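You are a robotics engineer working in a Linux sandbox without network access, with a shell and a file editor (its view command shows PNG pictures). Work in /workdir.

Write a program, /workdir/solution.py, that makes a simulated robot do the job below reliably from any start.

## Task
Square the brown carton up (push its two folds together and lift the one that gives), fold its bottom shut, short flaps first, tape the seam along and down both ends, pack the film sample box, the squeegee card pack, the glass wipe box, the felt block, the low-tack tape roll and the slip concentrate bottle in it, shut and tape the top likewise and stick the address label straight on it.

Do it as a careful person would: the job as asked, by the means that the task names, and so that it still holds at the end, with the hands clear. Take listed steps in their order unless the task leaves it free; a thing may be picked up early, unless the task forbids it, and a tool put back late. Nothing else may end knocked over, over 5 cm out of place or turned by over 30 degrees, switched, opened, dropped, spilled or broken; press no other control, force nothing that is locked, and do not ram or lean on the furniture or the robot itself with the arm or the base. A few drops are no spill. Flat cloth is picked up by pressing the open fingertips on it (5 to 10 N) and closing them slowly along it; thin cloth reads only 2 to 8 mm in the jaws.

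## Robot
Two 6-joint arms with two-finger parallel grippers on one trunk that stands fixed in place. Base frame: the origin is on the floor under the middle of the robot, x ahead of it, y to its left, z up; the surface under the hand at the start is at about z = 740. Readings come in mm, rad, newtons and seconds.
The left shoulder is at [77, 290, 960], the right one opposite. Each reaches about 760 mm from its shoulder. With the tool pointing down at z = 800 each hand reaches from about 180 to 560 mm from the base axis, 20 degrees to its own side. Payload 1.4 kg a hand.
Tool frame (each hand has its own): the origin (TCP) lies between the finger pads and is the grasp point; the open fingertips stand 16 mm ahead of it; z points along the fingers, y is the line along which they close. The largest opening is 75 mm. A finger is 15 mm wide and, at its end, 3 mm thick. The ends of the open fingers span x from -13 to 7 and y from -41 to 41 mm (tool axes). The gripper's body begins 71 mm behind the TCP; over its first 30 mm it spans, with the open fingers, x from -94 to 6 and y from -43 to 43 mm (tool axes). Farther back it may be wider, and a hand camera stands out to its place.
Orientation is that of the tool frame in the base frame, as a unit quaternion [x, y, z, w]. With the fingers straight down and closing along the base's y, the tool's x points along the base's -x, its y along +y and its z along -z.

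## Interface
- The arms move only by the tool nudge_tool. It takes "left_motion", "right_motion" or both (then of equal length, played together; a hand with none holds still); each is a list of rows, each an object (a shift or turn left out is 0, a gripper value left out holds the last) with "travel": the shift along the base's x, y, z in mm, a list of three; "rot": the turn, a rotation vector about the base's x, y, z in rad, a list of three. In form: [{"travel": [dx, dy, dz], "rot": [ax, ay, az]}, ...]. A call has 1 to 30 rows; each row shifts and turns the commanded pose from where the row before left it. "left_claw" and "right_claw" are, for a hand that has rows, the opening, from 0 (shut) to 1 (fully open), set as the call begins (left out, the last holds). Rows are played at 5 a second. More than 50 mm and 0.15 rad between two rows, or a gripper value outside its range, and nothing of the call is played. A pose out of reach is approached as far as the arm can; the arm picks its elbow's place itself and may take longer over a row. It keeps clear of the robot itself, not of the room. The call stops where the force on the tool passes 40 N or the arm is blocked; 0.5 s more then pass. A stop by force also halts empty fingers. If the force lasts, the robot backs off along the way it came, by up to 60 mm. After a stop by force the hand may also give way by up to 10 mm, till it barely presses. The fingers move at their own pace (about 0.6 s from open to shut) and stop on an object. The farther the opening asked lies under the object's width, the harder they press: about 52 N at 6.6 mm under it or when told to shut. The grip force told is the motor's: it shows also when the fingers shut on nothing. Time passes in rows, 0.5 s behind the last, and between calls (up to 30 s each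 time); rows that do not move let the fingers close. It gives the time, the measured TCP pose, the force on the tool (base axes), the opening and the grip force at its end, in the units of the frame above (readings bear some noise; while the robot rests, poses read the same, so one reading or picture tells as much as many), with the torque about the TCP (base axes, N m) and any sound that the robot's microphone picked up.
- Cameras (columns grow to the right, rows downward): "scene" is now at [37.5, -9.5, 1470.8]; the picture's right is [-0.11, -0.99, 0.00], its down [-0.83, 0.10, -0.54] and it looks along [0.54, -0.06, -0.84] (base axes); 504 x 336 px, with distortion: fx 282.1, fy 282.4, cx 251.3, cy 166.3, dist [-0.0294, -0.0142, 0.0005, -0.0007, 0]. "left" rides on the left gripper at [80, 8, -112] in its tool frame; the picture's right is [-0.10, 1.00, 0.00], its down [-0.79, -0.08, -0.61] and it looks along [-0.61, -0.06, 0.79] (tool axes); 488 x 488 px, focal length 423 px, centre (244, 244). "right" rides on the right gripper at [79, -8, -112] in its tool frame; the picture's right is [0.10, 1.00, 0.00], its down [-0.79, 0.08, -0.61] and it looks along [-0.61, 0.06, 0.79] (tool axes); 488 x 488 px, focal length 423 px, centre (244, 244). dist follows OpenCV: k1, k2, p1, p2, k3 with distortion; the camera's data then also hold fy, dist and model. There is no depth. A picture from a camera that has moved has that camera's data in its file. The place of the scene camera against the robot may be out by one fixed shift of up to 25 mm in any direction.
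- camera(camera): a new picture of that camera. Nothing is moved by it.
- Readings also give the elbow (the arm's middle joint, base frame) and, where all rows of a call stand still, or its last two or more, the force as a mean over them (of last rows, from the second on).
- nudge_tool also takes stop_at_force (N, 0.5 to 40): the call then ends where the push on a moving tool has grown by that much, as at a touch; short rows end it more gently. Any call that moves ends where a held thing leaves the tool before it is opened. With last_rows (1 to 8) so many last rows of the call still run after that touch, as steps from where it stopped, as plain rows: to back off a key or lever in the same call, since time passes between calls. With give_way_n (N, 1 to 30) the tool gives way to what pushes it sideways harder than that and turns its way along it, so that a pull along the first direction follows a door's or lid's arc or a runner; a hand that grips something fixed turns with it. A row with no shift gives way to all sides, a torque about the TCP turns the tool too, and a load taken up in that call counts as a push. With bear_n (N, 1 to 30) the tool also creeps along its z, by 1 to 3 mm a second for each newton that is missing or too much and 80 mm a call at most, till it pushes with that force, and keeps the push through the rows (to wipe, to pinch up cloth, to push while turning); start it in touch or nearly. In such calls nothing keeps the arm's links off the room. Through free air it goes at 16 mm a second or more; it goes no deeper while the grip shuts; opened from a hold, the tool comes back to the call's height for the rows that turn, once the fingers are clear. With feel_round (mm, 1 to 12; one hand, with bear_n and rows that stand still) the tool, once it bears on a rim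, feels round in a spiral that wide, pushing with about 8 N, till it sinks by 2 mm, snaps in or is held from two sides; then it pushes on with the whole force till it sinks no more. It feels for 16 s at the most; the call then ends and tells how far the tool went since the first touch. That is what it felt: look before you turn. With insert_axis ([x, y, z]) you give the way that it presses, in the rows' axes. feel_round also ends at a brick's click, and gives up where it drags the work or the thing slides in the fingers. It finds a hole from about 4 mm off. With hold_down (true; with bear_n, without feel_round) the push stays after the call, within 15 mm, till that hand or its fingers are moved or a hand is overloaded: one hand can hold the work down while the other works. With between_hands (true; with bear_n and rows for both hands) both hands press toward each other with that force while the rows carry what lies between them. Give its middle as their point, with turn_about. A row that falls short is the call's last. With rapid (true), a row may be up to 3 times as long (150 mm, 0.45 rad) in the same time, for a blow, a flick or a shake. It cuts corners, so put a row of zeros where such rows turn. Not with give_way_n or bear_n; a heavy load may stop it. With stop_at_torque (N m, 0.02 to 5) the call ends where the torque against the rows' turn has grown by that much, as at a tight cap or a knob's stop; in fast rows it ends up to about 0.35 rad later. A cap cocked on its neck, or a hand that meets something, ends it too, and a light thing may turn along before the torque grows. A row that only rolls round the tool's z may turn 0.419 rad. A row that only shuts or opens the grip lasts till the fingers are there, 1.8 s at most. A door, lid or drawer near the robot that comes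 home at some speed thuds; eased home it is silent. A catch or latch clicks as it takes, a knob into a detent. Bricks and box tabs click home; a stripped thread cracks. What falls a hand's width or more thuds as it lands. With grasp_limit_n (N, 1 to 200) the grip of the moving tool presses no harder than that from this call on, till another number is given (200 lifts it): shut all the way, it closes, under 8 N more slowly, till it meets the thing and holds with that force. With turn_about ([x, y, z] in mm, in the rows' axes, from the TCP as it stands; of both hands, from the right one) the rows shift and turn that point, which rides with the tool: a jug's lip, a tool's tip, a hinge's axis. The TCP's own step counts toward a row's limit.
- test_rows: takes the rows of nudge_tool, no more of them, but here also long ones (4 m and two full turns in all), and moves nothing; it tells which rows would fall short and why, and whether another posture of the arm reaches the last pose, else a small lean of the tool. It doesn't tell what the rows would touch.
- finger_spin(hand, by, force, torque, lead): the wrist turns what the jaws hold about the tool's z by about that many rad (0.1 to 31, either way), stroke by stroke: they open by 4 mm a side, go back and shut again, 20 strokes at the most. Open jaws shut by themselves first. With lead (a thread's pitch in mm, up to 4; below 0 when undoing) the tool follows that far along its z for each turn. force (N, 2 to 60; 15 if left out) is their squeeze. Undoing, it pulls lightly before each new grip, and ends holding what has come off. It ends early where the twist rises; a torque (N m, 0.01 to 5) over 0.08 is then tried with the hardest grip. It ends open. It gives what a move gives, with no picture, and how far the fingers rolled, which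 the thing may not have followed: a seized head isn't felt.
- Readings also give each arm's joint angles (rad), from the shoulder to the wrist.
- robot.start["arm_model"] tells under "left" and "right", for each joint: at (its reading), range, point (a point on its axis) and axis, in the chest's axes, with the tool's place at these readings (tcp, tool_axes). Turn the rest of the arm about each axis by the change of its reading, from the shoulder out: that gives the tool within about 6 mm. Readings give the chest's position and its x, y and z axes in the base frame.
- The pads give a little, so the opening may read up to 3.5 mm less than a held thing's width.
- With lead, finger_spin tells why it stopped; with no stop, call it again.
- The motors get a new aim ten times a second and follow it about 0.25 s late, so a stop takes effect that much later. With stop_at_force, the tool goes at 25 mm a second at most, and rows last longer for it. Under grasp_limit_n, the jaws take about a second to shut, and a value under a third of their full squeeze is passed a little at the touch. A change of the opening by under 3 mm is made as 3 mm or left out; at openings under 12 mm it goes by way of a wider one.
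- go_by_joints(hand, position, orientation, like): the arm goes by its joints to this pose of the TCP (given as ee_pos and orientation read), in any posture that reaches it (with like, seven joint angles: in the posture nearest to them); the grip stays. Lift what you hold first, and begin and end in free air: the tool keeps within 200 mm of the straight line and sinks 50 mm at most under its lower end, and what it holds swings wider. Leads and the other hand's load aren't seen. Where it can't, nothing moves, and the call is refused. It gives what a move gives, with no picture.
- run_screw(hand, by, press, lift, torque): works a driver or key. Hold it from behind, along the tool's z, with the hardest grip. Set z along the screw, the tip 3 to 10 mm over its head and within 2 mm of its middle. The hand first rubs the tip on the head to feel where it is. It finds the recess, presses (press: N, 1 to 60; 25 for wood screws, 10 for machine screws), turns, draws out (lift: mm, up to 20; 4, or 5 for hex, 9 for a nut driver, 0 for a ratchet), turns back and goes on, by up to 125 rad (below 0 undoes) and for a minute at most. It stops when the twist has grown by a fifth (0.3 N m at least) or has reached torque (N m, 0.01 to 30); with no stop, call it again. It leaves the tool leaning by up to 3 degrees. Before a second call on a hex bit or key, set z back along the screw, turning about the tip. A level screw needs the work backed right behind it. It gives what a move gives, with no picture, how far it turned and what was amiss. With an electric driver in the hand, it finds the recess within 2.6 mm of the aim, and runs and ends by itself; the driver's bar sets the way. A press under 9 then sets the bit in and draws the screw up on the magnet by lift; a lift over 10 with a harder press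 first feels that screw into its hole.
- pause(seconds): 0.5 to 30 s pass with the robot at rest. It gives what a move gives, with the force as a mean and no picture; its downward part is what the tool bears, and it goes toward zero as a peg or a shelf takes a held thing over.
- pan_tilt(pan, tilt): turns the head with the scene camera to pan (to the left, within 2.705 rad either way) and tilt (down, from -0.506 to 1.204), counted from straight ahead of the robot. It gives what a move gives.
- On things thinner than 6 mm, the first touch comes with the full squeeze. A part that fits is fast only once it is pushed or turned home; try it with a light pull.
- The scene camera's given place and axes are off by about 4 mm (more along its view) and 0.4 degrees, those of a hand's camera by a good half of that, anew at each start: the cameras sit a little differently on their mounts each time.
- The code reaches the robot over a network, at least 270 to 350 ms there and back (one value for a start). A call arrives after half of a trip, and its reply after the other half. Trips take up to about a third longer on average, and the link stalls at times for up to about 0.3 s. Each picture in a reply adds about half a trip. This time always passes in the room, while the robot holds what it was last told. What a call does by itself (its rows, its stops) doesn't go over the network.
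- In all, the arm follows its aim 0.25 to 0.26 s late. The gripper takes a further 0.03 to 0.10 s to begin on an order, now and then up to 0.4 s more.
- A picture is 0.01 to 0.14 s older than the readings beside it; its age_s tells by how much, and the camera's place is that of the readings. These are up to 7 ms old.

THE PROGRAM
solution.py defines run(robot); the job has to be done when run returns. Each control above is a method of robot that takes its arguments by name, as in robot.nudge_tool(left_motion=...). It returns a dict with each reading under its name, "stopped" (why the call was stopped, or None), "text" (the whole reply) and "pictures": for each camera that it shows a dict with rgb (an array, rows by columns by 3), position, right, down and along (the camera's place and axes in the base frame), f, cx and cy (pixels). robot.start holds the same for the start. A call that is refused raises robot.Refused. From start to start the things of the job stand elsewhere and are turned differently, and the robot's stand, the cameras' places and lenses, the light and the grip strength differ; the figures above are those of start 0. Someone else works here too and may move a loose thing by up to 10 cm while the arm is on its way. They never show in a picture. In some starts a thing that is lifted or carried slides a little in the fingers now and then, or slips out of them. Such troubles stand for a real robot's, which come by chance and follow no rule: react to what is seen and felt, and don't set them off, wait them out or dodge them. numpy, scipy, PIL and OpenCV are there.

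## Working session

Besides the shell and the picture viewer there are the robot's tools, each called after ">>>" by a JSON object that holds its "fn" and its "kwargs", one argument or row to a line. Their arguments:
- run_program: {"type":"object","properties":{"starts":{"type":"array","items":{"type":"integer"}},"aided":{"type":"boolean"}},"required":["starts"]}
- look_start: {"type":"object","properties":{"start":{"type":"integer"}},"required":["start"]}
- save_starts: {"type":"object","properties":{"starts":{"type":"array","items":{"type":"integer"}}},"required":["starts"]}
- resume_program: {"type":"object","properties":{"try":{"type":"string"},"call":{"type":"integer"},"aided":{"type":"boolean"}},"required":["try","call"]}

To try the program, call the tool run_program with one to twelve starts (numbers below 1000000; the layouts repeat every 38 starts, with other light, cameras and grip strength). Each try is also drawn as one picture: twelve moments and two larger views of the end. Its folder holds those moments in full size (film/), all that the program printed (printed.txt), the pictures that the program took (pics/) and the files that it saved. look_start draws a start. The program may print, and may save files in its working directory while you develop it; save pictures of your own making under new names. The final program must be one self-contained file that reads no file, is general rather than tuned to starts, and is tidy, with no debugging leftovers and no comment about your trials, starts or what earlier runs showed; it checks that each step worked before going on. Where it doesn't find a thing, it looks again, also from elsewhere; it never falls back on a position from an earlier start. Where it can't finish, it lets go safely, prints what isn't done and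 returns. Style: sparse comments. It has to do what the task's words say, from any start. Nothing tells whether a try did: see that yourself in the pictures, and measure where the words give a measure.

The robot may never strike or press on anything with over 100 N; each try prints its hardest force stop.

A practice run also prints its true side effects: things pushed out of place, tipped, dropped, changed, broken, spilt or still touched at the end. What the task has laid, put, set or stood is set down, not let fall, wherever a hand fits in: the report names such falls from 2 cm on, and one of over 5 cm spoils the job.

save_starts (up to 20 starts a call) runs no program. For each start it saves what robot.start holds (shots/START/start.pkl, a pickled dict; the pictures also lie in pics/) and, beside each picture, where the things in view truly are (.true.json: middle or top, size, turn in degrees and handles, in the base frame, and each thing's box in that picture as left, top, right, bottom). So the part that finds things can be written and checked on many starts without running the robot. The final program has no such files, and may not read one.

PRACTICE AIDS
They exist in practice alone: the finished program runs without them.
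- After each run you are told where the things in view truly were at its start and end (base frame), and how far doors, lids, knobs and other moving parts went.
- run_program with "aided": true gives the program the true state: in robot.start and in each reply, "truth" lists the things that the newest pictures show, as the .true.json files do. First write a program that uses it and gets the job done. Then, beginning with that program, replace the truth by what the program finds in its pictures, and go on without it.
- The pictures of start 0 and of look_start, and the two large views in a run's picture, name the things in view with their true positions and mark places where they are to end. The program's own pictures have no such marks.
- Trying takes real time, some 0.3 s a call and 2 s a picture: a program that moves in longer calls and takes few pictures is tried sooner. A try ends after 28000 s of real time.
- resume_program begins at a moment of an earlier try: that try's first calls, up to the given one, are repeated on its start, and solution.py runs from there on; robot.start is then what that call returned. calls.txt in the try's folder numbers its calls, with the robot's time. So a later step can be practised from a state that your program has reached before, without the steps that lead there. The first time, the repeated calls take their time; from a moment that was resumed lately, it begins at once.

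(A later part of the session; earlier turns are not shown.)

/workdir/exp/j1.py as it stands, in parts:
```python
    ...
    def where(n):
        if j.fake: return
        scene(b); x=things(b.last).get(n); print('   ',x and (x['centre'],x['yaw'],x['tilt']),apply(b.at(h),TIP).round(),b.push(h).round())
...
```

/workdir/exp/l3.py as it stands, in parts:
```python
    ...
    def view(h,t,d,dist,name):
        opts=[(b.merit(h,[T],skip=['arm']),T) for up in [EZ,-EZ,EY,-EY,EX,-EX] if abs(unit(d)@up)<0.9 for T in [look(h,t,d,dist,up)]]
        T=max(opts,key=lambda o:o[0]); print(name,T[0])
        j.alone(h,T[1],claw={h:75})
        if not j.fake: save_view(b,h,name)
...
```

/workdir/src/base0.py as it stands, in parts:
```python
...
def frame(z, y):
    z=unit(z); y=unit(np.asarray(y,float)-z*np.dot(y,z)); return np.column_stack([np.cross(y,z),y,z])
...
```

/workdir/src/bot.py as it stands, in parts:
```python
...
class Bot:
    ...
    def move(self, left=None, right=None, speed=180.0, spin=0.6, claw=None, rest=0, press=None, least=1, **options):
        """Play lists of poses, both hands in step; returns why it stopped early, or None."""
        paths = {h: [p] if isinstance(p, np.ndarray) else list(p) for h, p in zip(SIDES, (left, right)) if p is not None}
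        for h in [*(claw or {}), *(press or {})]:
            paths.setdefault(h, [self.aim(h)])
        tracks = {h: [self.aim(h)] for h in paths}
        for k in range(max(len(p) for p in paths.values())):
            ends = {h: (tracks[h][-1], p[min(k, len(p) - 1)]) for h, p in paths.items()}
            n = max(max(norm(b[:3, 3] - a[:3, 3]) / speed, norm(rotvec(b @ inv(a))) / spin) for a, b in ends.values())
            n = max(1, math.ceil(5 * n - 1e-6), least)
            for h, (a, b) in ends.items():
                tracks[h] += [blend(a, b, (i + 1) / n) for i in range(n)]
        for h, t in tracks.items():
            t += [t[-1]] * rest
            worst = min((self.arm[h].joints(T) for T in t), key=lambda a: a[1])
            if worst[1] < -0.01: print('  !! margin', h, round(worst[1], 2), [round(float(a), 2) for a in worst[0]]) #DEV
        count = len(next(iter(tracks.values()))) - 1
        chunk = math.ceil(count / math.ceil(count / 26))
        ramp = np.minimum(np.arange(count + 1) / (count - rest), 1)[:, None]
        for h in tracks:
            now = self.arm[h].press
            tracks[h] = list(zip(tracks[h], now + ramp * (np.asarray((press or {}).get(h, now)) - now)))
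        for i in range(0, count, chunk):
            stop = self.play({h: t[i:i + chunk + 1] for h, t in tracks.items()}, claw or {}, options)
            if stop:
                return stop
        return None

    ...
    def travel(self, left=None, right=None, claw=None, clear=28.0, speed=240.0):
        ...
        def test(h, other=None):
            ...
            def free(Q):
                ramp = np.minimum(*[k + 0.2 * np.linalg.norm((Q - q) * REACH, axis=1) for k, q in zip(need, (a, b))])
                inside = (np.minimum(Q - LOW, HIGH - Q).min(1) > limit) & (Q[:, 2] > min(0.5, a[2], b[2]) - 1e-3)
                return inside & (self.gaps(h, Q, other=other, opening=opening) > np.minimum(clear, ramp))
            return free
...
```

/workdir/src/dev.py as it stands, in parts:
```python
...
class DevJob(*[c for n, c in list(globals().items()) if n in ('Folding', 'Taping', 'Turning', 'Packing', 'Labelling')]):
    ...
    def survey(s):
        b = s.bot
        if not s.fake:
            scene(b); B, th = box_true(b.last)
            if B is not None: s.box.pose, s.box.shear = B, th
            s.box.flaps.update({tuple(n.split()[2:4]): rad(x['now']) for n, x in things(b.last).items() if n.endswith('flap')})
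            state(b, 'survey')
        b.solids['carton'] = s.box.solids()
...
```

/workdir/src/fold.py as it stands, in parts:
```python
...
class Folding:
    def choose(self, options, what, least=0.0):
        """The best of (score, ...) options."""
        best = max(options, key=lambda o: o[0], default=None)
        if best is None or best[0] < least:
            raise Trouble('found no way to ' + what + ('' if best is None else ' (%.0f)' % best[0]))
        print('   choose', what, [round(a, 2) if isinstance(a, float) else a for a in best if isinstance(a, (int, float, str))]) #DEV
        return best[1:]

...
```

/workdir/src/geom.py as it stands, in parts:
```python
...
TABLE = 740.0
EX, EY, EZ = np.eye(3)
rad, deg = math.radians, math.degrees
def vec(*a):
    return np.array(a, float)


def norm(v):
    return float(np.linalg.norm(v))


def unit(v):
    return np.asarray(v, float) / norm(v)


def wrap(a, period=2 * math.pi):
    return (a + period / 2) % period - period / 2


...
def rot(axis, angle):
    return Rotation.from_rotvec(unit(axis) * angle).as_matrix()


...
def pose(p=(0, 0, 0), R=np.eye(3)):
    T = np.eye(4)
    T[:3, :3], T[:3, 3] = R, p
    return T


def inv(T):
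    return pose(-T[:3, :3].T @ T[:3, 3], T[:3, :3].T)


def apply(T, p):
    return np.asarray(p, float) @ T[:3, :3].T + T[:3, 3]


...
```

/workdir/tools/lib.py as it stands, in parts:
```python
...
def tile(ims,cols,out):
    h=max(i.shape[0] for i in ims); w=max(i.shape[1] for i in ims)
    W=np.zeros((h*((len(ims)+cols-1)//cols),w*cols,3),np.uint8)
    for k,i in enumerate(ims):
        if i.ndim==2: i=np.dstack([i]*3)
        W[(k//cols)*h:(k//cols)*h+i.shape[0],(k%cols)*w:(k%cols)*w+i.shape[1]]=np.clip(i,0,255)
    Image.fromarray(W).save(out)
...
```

View /workdir/v/a.png

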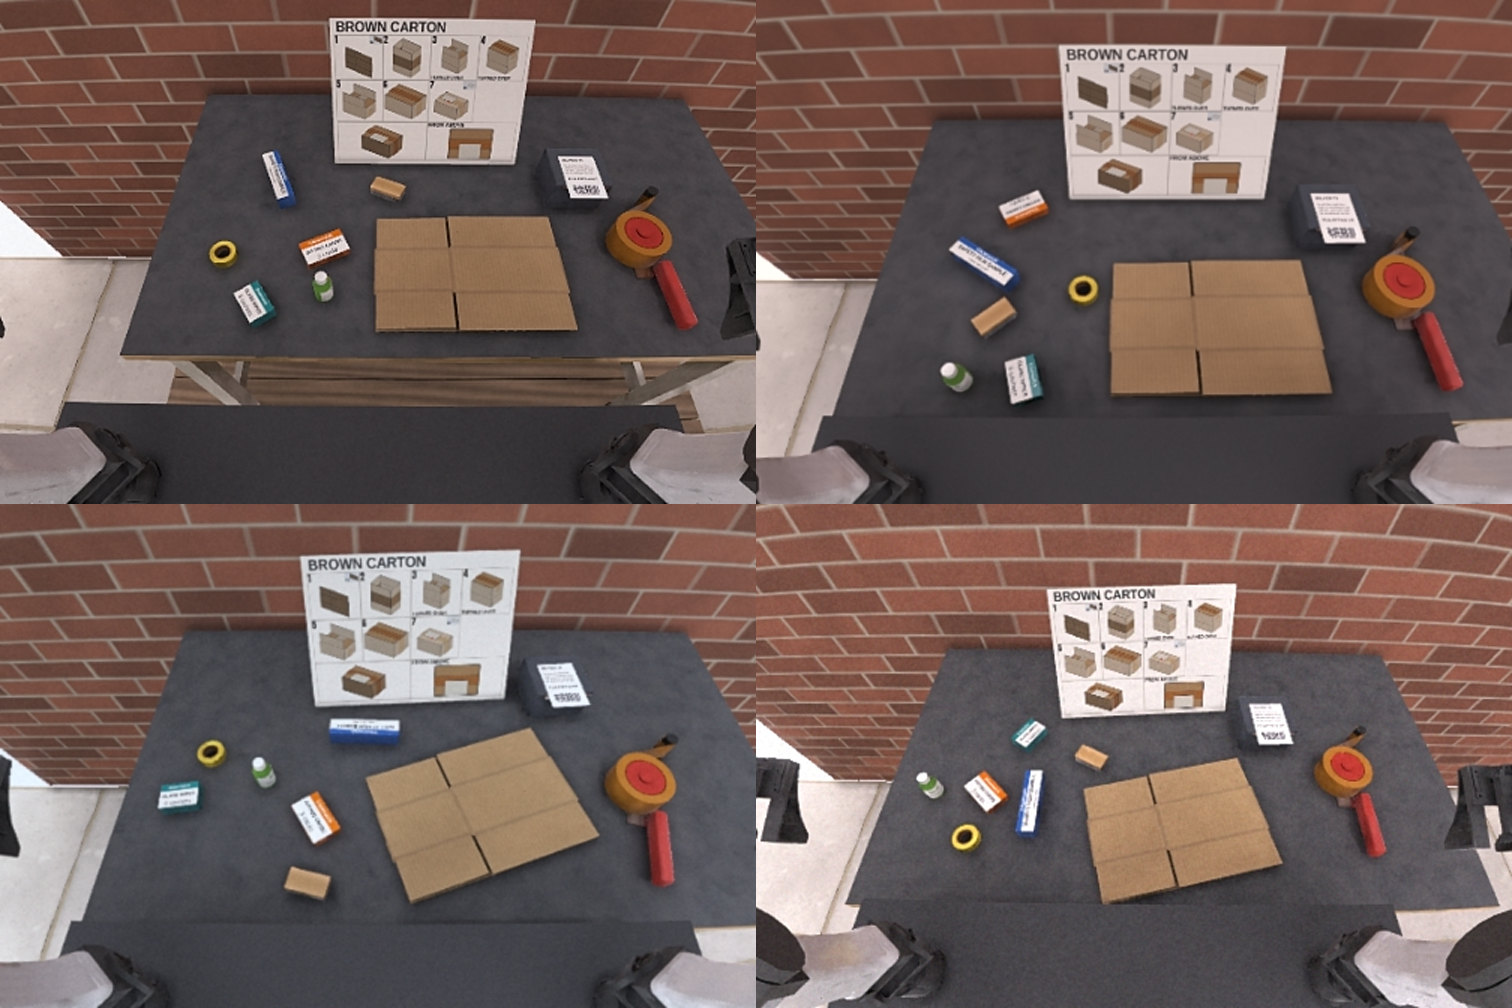

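```bash
cd /workdir && cat > /tmp/a.py <<'E'
exec(open('/workdir/tools/lib.py').read())
ims=[]
for s,ks in ((5,(3,6,9,16,20)),(8,(4,8,12,17,24))):
    D=pickle.load(open(f'/workdir/runs/055_start{s}/survey.pkl','rb'))
    for k in ks: ims.append(cv2.resize(np.asarray(D[k]['pic']['rgb']),None,fx=0.6,fy=0.6,interpolation=cv2.INTER_AREA))
tile(ims,5,'/workdir/v/a.png')
for n,x in D[2]['truth'].items(): print(n,{k:v for k,v in x.items() if k not in('name','box','picture_box')})
E
rm -f v/a.png; python3 /tmp/a.py | cut -c1-260
```

```text
brown carton {'centre': [370.0, -112.0, 742.0], 'size': [220.0, 101.0, 4.0], 'yaw': -72.0, 'tilt': 0, 'foot_top_z': [740.0, 743.0]}
film sample box {'centre': [557.0, 32.0, 758.0], 'size': [140.0, 36.0, 36.0], 'yaw': 88.0, 'tilt': 0, 'foot_top_z': [740.0, 776.0]}
brown carton inside {'top': [328.0, -126.0, 818.0], 'size': [208.0, 138.0], 'yaw': -72.0}
squeegee card pack {'centre': [367.0, 118.0, 749.0], 'size': [88.0, 54.0, 18.0], 'yaw': -147.0, 'tilt': 0, 'foot_top_z': [740.0, 758.0]}
glass wipe box {'centre': [407.0, 377.0, 754.0], 'size': [70.0, 48.0, 28.0], 'yaw': -82.0, 'tilt': 0, 'foot_top_z': [740.0, 768.0]}
felt block {'centre': [247.0, 121.0, 752.0], 'size': [70.0, 36.0, 24.0], 'yaw': 76.0, 'tilt': 0, 'foot_top_z': [740.0, 764.0]}
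low-tack tape roll {'centre': [508.0, 342.0, 749.0], 'size': [52.0, 52.0, 19.0], 'yaw': 143.0, 'tilt': 0, 'foot_top_z': [740.0, 759.0]}
slip concentrate bottle {'centre': [451.0, 223.0, 775.0], 'size': [34.0, 34.0, 71.0], 'yaw': 7.0, 'tilt': 0, 'foot_top_z': [740.0, 811.0]}
address label {'centre': [637.0, -379.0, 815.0], 'size': [76.0, 114.0, 0.0], 'yaw': -86.0, 'tilt': 0, 'foot_top_z': [814.0, 816.0]}
red tape gun {'centre': [390.0, -493.0, 769.0], 'size': [307.0, 125.0, 58.0], 'yaw': -14.0, 'tilt': 0, 'foot_top_z': [740.0, 798.0], 'handles': [[295.0, -487.0, 769.0]]}
brown carton back bottom flap {'centre': [333.0, -283.0, 751.0], 'handles': [[316.0, -326.0, 751.0]], 'moves': 'turns', 'axis': [0.31, -0.95, 0.0], 'pivot': [369.0, -271.0, 751.0], 'now': 0.0, 'shut_open': [90.0, 0.0]}
brown carton back wall {'centre': [417.0, -255.0, 751.0], 'moves': 'turns', 'axis': [-0.95, -0.31, 0.0], 'pivot': [452.0, -359.0, 749.0], 'now': 178.0, 'shut_open': [90.0, 0.0]}
brown carton front bottom flap {'centre': [286.0, -140.0, 742.0], 'handles': [[246.0, -116.0, 742.0]], 'moves': 'turns', 'axis': [-0.31, 0.95, 0.0], 'pivot': [322.0, -128.0, 742.0], 'now': 0.0, 'shut_open': [90.0, 0.0]}
```

View /workdir/v/a.png

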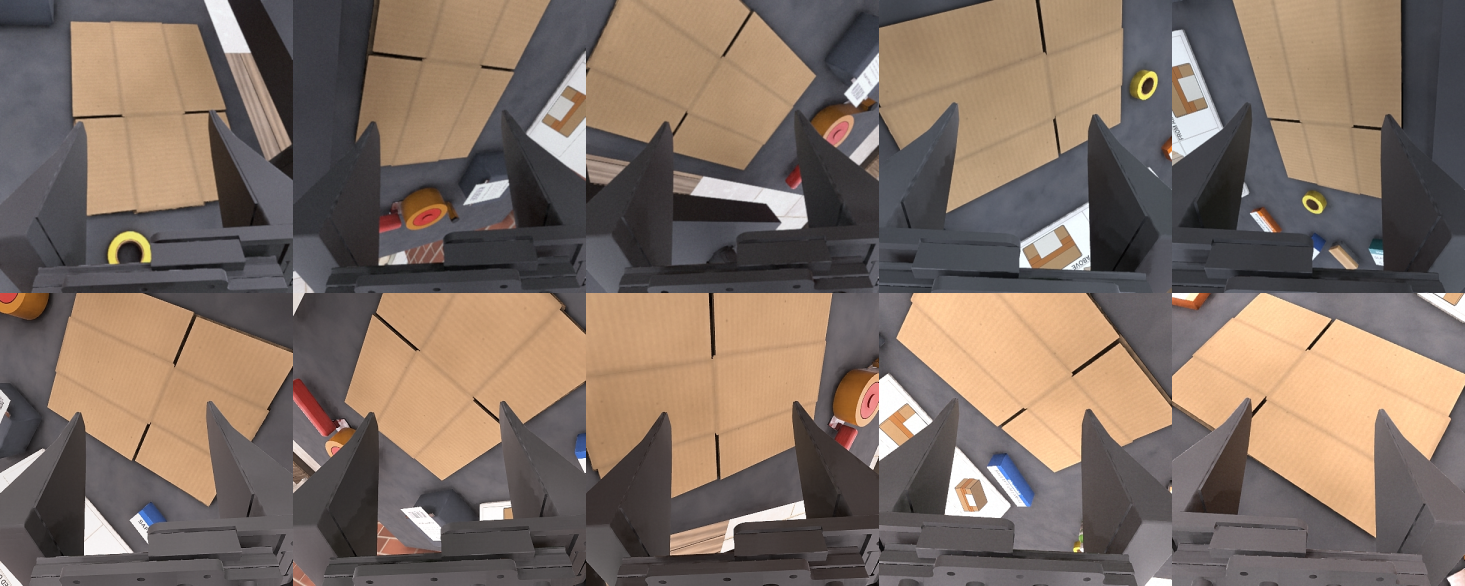

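```bash
cd /workdir
cat > src/cam.py <<'E'


# ---------------------------------------------------------------- pictures

def sample(image, pixels):
    m = np.asarray(pixels, np.float32).reshape(-1, 1, 2)
    out = [cv2.remap(image, m[i:i + 30000], None, cv2.INTER_LINEAR, borderMode=cv2.BORDER_REPLICATE) for i in range(0, len(m), 30000)]
    return np.concatenate(out).reshape(np.shape(pixels)[:-1] + image.shape[2:])


def ramp(x, zero, one):
    return np.clip((x - zero) / (one - zero), 0, 1)


class View:
    """A picture with its camera's lens and pose (x right, y down, z along), and colours relative to the table's."""

    def __init__(self, picture):
        self.rgb = np.asarray(picture['rgb'], np.float32)
        x, z = unit(picture['right']), unit(picture['along'])
        x = unit(x - z * (x @ z))
        self.pose = pose(picture['position'], np.column_stack([x, np.cross(z, x), z]))
        self.focal = vec(picture['f'], picture.get('fy', picture['f']))
        self.centre = vec(picture['cx'], picture['cy'])
        self.dist = np.asarray(picture.get('dist', np.zeros(5)), float)
        self.size = vec(self.rgb.shape[1], self.rgb.shape[0])
        self.open = np.ones(self.rgb.shape[:2], np.float32)
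        self.balanced = (self.rgb + 2) / self.grey()
        self.hue, self.saturation, self.light = cv2.split(cv2.cvtColor(cv2.GaussianBlur(self.balanced, (0, 0), 0.7), cv2.COLOR_RGB2HSV))

    def grey(self):
        pixels = self.pixels()[::4, ::4].reshape(-1, 2)
        colours = cv2.blur(self.rgb, (3, 3))[::4, ::4].reshape(-1, 3) + 2
        plain = (colours.min(1) > 0.7 * colours.max(1)) & (colours.max(1) < 170)
        plain &= (abs(self.on_level(pixels, TABLE)[:, :2] - (520, 0)) < (330, 620)).all(1)
        return np.median(colours[plain], 0) if plain.sum() > 100 else np.full(3, 64, np.float32)

    def pixels(self):
        return np.stack(np.meshgrid(np.arange(self.size[0]), np.arange(self.size[1])), -1)

    def coloured(self, hue, width, saturation):
        return ramp(abs(wrap(self.hue - hue, 360)), 1.4 * width, width) * ramp(self.saturation, 0.7 * saturation, saturation) * ramp(self.light, 0.25, 0.45)

    def white(self):
        return ramp(self.light, 1.45, 1.9) * ramp(self.saturation, 0.32, 0.22)

    def bend(self, u):
        k1, k2, p1, p2, k3 = self.dist
        x, y = u[..., 0], u[..., 1]
        r = np.minimum(x * x + y * y, 2.0)
        k = 1 + r * (k1 + r * (k2 + r * k3))
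        return np.stack([x * k + 2 * p1 * x * y + p2 * (r + 2 * x * x), y * k + p1 * (r + 2 * y * y) + 2 * p2 * x * y], -1)

    def project(self, points, camera=None):
        c = apply(inv(self.pose if camera is None else camera), points)
        return self.bend(c[..., :2] / np.maximum(c[..., 2:], 1.0)) * self.focal + self.centre

    def rays(self, pixels):
        d = (np.asarray(pixels, float) - self.centre) / self.focal
        u = d.copy()
        for _ in range(8 * self.dist.any()):
            u += d - self.bend(u)
        return np.concatenate([u, np.ones_like(u[..., :1])], -1) @ self.pose[:3, :3].T

    def on_level(self, pixels, z):
        d = self.rays(pixels)
        return self.pose[:3, 3] + d * ((z - self.pose[2, 3]) / np.minimum(d[..., 2:], -1e-6))

    def inside(self, pixels, border=2):
        return ((pixels >= border) & (pixels <= self.size - 1 - border)).all(-1)

    def paint(self, clouds, grow=0):
        """Where in the picture the convex hulls of these sets of points lie."""
        mask = np.zeros(self.rgb.shape[:2], np.uint8)
        for points in clouds:
            corners = np.round(8 * np.clip(self.project(points), -3000, 3000)).astype(np.int32)
            cv2.fillConvexPoly(mask, cv2.convexHull(corners), 1, shift=3)
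        return cv2.dilate(mask, np.ones((2 * grow + 1,) * 2, np.uint8)).astype(np.float32)

    def hide_balls(self, centres, radii):
        depth = apply(inv(self.pose), centres)[:, 2]
        for c, z, r, p in zip(centres, depth, radii, self.project(centres)):
            if z > r + 20 and self.inside(p, -150):
                slant = norm(c - self.pose[:3, 3]) / z
                cv2.circle(self.open, tuple(int(a) for a in p), int(r * slant * self.focal[0] / z + 1), 0, -1)
E
cat > src/see.py <<'E'


# ---------------------------------------------------------------- matching shapes to pictures

class Prism:
    """A convex solid: a counter-clockwise polygon drawn out along the z of its frame."""

    def __init__(self, T, polygon, low, high):
        self.pose, self.polygon, self.levels = T, np.asarray(polygon, float), (low, high)

    def corners(self):
        return apply(self.pose, [(x, y, z) for z in self.levels for x, y in self.polygon])

    def planes(self):
        side = np.roll(self.polygon, -1, 0) - self.polygon
        normals = np.r_[np.c_[side[:, 1], -side[:, 0], 0 * side[:, 0]] / np.linalg.norm(side, axis=1)[:, None], [-EZ, EZ]] @ self.pose[:3, :3].T
        return normals, (normals * self.corners()[[*range(len(side)), 0, -1]]).sum(1)

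    def edges(self):
        """Two corners and two faces for each edge."""
        n = len(self.polygon)
        return [edge for i in range(n) for edge in ((i, (i + 1) % n, i, n), (n + i, n + (i + 1) % n, i, n + 1), (i, n + i, (i - 1) % n, i))]


def cuboid(T, half):
    return Prism(T, half[:2] * np.array([(-1, -1), (1, -1), (1, 1), (-1, 1)]), -half[2], half[2])


def drum(T, radius, low, high):
    a = np.arange(20) * math.pi / 10
    return Prism(T, 1.008 * radius * np.c_[np.cos(a), np.sin(a)], low, high)


def corners_of(prisms):
    return [p.corners() for p in prisms]


def cast(origin, rays, prisms):
    """For each ray how far along it the first solid is met, and the normal there."""
    best, normal = np.full(len(rays), np.inf), np.zeros((len(rays), 3))
    for prism in prisms:
        normals, offsets = prism.planes()
        rate = rays @ normals.T
        t = (offsets - normals @ origin) / np.where(abs(rate) < 1e-9, 1e-9, rate)
        enter = np.where(rate < 0, t, -np.inf)
        hit = (enter.max(1) < np.minimum(np.where(rate >= 0, t, np.inf).min(1), best)) & (enter.max(1) > 0)
        best[hit], normal[hit] = enter.max(1)[hit], normals[enter.argmax(1)[hit]]
    return best, normal


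OUTLINE, INNER, GROOVE = range(3)


class Marks:
    """Points along the edges of a shape that a view should show, as blends of the shape's corners."""

    def __init__(self, view, prisms, grooves=(), spacing=4.0):
        eye, corners, rows, start = view.pose[:3, 3], np.concatenate(corners_of(prisms)), [], 0
        pixels = view.project(corners)
        for prism in prisms:
            normals, offsets = prism.planes()
            front, own = normals @ eye > offsets, pixels[start:start + 2 * len(prism.polygon)]
            width = np.min([np.ptp(prism.polygon, axis=0).min(), np.ptp(prism.levels)]) * view.focal[0] / norm(corners[start] - eye)
            for a, b, f, g in prism.edges():
                if front[f] != front[g] or front[f] and normals[f] @ normals[g] < 0.7 and width > 4:
                    n = min(int(norm(own[a] - own[b]) / spacing + 0.7), 150)
                    rows += [(start + a, start + b, (i + 0.5) / n, 0, *own.mean(0)) for i in range(n)]
            start += len(own)
        for a, b in grooves:
            n = min(int(norm(pixels[a] - pixels[b]) / spacing), 150)
            rows += [(a, b, (i + 0.5) / n, 1, 0, 0) for i in range(n)]
        rows = np.array(rows).reshape(-1, 6)
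        self.ends, self.share = rows[:, :2].astype(int), rows[:, 2:3]
        points = self.points(corners)
        here = view.project(points)
        along = view.project(points + 0.01 * (corners[self.ends[:, 1]] - corners[self.ends[:, 0]])) - here
        across = along[:, ::-1] * (1, -1) / (np.linalg.norm(along, axis=1)[:, None] + 1e-9)
        across *= np.where((across * (here - rows[:, 4:])).sum(1) < 0, -1, 1)[:, None]
        depth = apply(inv(view.pose), points)[:, 2]
        seen = (cast(eye, points - eye, prisms)[0] > 1 - 2.5 / np.maximum(depth, 1)) & view.inside(here, -40) & (depth > 30)
        (near, facet), (far, beyond) = (cast(eye, view.rays(here + k * across), prisms) for k in (-2.0, 2.0))
        flush = ((facet * beyond).sum(1) > 0.97) & (abs(np.minimum(far, 1e4) - depth) < 0.025 * depth)
        self.kind = np.where(rows[:, 3] > 0, GROOVE, np.where(np.isinf(far), OUTLINE, INNER))
        keep = seen & (~flush | (self.kind == GROOVE))
        self.ends, self.share, self.kind, self.here, self.across = self.ends[keep], self.share[keep], self.kind[keep], here[keep], across[keep]

    def points(self, corners):
        return corners[self.ends[:, 0]] * (1 - self.share) + corners[self.ends[:, 1]] * self.share

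    def offsets(self, pixels):
        return ((pixels - self.here) * self.across).sum(1)

    def read(self, view, own, reach):
        """Evidence for an edge at steps across each mark; own tells where the picture has the thing's colours."""
        step = max(0.5, reach / 30)
        self.steps = np.arange(-reach - 4, reach + 4.01, step)
        line = self.here[:, None] + self.steps[:, None] * self.across[:, None]
        side = 1.2 * self.across[:, None, ::-1] * (1, -1)
        colour = sum(sample(view.balanced, line + k * side) for k in (-1, 0, 1)) / 3
        mine, k = sample(own.astype(np.float32), line), max(1, round(2.5 / step))
        within, without = np.roll(mine, k, 1), np.roll(mine, -k, 1)
        level = ndimage.maximum_filter1d(colour.max(-1), 2 * k + 1, 1) + 0.5
        slope = np.linalg.norm(ndimage.gaussian_filter1d(colour, max(0.7 / step, 0.7), 1, order=1), axis=-1) / step / level
        dip = ndimage.gaussian_filter1d(colour[..., 0], max(1.6 / step, 1), 1, order=2) / step ** 2 / level
        evidence = np.choose(self.kind[:, None], [slope * within * (1 - 0.8 * without) / 0.05, slope * np.maximum(within, without) / 0.035,
                                                  np.maximum(dip, 0) * np.minimum(np.roll(mine, 2 * k, 1), np.roll(mine, -2 * k, 1)) / 0.004])
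        self.clear = ndimage.minimum_filter1d(sample(view.open, line) * view.inside(line, 1), 2 * k + 1, 1)
        peak = evidence / (ndimage.maximum_filter1d(evidence, 2 * k + 1, 1) + 1e-6)
        self.evidence = np.minimum(evidence, 1.0) ** 2 * peak ** 6 * self.clear * step

    def match(self, offsets, spread):
        """Where across each mark the edge is likeliest to be, and how sure that is."""
        nearness = np.exp(-0.5 * ((self.steps - offsets[:, None]) / spread) ** 2)
        weights = self.evidence * nearness
        total = weights.sum(1)
        return weights @ self.steps / (total + 1e-9), total / (total + 0.25), (self.clear * nearness).sum(1) / nearness.sum(1).clip(1e-9)


def slopes(f, x, steps):
    here = f(x)
    return here, np.column_stack([(f(x + d) - here) / d.sum() for d in np.diag(steps)])


def fit(view, own, shape, guess, spread, blurs=(3.0, 1.5), start=None, grooves=()):
    """Adjust the numbers x till the edges of shape(x) lie on the picture's; gives x, the share of edges found, and x's variances."""
    x, spread, share, normal = np.array(guess if start is None else start, float), np.asarray(spread, float), 0.0, None
    for blur in blurs:
        marks = Marks(view, shape(x), grooves)
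        if len(marks.kind) < 8:
            return x, 0.0, spread ** 2
        marks.read(view, own, 3.5 * blur)
        offsets, J = slopes(lambda y: marks.offsets(view.project(marks.points(np.concatenate(corners_of(shape(y)))))), x, 1e-3 * spread)
        for width in blur * vec(1.3, 1.3, 1, 1, 0.8, 0.8, 0.7):
            target, sure, clear = marks.match(offsets, width)
            weight = sure * np.where(marks.kind == INNER, 0.5, 1.0) / (0.5 + 0.4 * width) ** 2
            normal = (J.T * weight) @ J + np.diag(spread ** -2)
            change = np.linalg.solve(normal, (J.T * weight) @ (target - offsets) + (guess - x) / spread ** 2)
            x, offsets = x + change, offsets + J @ change
        outer = (marks.kind == OUTLINE) * clear
        share = float((np.minimum(sure / 0.75, 1) * outer).sum() / (outer.sum() + 3))
    return x, share, np.diag(np.linalg.inv(normal))


def cover(view, own, prisms):
    """How many more pixels of a shape's outline have its colours than not, and their share."""
    mask = view.paint(corners_of(prisms)) * view.open
    return float((mask * (2 * own - 1)).sum()), float((mask * own).sum() / (mask.sum() + 5))


def search(view, own, shape, guesses, reach):
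    """Slide each guess (x, y, ...) by up to reach mm to where its outline covers its colours best; the best come first."""
    gain, found = ((2 * own - 1) * view.open).astype(np.float32), []
    for guess in guesses:
        x = np.array(guess, float)
        for span in (reach, min(reach, 12.0)):
            clouds = corners_of(shape(x))
            middle = np.concatenate(clouds).mean(0)
            J = (view.project(middle + np.eye(3)[:2]) - view.project(middle)).T
            left, top, wide, high = cv2.boundingRect(view.paint(clouds).astype(np.uint8))
            if not wide:
                break
            k = int(min(span * abs(J).max(), 200)) + 1
            window = np.pad(gain, k)[top:top + high + 2 * k, left:left + wide + 2 * k]
            scores = cv2.matchTemplate(window, view.paint(clouds)[top:top + high, left:left + wide], cv2.TM_CCORR)
            scores -= 1e-3 * np.hypot(*np.mgrid[-k:k + 1, -k:k + 1])
            x[:2] = view.on_level(view.project(middle) + cv2.minMaxLoc(scores)[3] - k, middle[2])[:2] - middle[:2] + x[:2]
        found.append((cover(view, own, shape(x))[0], x))
    return [x for _, x in sorted(found, key=lambda a: -a[0])]
E
sed -i 's#src/cam.py#src/cam.py src/see.py#' src/ORDER; sed -i 's/ramp = np.minimum(np.arange/rise = np.minimum(np.arange/; s/now + ramp \*/now + rise */; s/ramp = np.minimum(\*\[k/least = np.minimum(*[k/; s/np.minimum(clear, ramp)/np.minimum(clear, least)/' src/bot.py
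cat > /tmp/a.py <<'E'
exec(open('/workdir/tools/lib.py').read())
ims=[]
for s,k in ((0,2),(5,2),(8,2),(12,2)):
    D=pickle.load(open(f'/workdir/runs/055_start{s}/survey.pkl','rb'))
    v=View(D[k]['pic']); print(s,v.grey())
    for n,x in D[k]['truth'].items():
        if 'size' in x and 'centre' in x:
            P=cuboid(pose(x['centre'],rot(EZ,rad(x['yaw']))),vec(*x['size'])/2+3)
            m=v.paint([P.corners()],2)>0; c=m&(v.saturation>0.33); w=m&(v.white()>0.5)
            if s in(0,8): print('  ',n[:12],'hue',np.percentile(v.hue[c],[10,50,90]).round() if c.any() else '', 'sat',np.percentile(v.saturation[c],[10,50,90]).round(2).tolist() if c.any() else '','L',np.percentile(v.light[c],[10,50,90]) if c.any() else '','white',w.sum(),c.sum(),np.median(v.light[w]).round(1) if w.any() else '')
    ims.append(v.balanced*55)
E
python3 /tmp/a.py
```

```text
0 [70.6 66.6 69.6]
   brown carton hue [32. 33. 34.] sat [0.41, 0.42, 0.43] L [2.  2.1 2.1] white 0 3185 
   film sample  hue [217. 218. 220.] sat [0.37, 0.51, 0.59] L [1.  1.4 2. ] white 267 186 2.6
   squeegee car hue [19. 25. 27.] sat [0.39, 0.55, 0.71] L [0.9 2.1 3. ] white 361 244 3.0
   glass wipe b hue [177. 179. 181.] sat [0.35, 0.45, 0.57] L [0.9 1.4 2.2] white 296 187 2.8
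   felt block hue [33. 34. 35.] sat [0.36, 0.43, 0.5] L [1.7 2.4 2.6] white 0 216 
   low-tack tap hue [35. 48. 50.] sat [0.42, 0.57, 0.74] L [0.8 1.6 2.8] white 0 313 
   slip concent hue [90. 93. 95.] sat [0.37, 0.47, 0.57] L [1.3 1.6 1.7] white 108 81 2.4
   address labe hue  sat  L  white 695 0 3.0
   red tape gun hue [ 3. 18. 31.] sat [0.47, 0.69, 0.77] L [1.  1.8 2.2] white 67 2296 3.0
5 [72.8 68.3 71.7]
8 [75.9 77.1 83.3]
   brown carton hue [33. 34. 34.] sat [0.4, 0.41, 0.42] L [2.  2.2 2.2] white 0 3354 
   film sample  hue [217. 219. 220.] sat [0.38, 0.56, 0.62] L [1.  1.3 2.2] white 340 416 2.7
   squeegee car hue [20. 26. 27.] sat [0.38, 0.57, 0.75] L [1.1 2.5 3.1] white 429 281 2.9
   glass wipe b hue [178. 180. 182.] sat [0.34, 0.4, 0.48] L [0.8 1.1 1.9] white 306 171 2.7
   felt block hue [32. 33. 33.] sat [0.36, 0.42, 0.46] L [1.7 2.3 2.5] white 0 439 
   low-tack tap hue [38. 47. 49.] sat [0.42, 0.58, 0.69] L [0.8 1.6 2.6] white 0 313 
   slip concent hue [91. 93. 94.] sat [0.36, 0.45, 0.53] L [1.4 1.7 1.8] white 132 53 2.2
   address labe hue  sat  L  white 739 0 2.9
   red tape gun hue [ 3. 18. 31.] sat [0.46, 0.69, 0.74] L [1.2 2.1 2.5] white 0 2555 
12 [87.9 83.7 88.2]
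```

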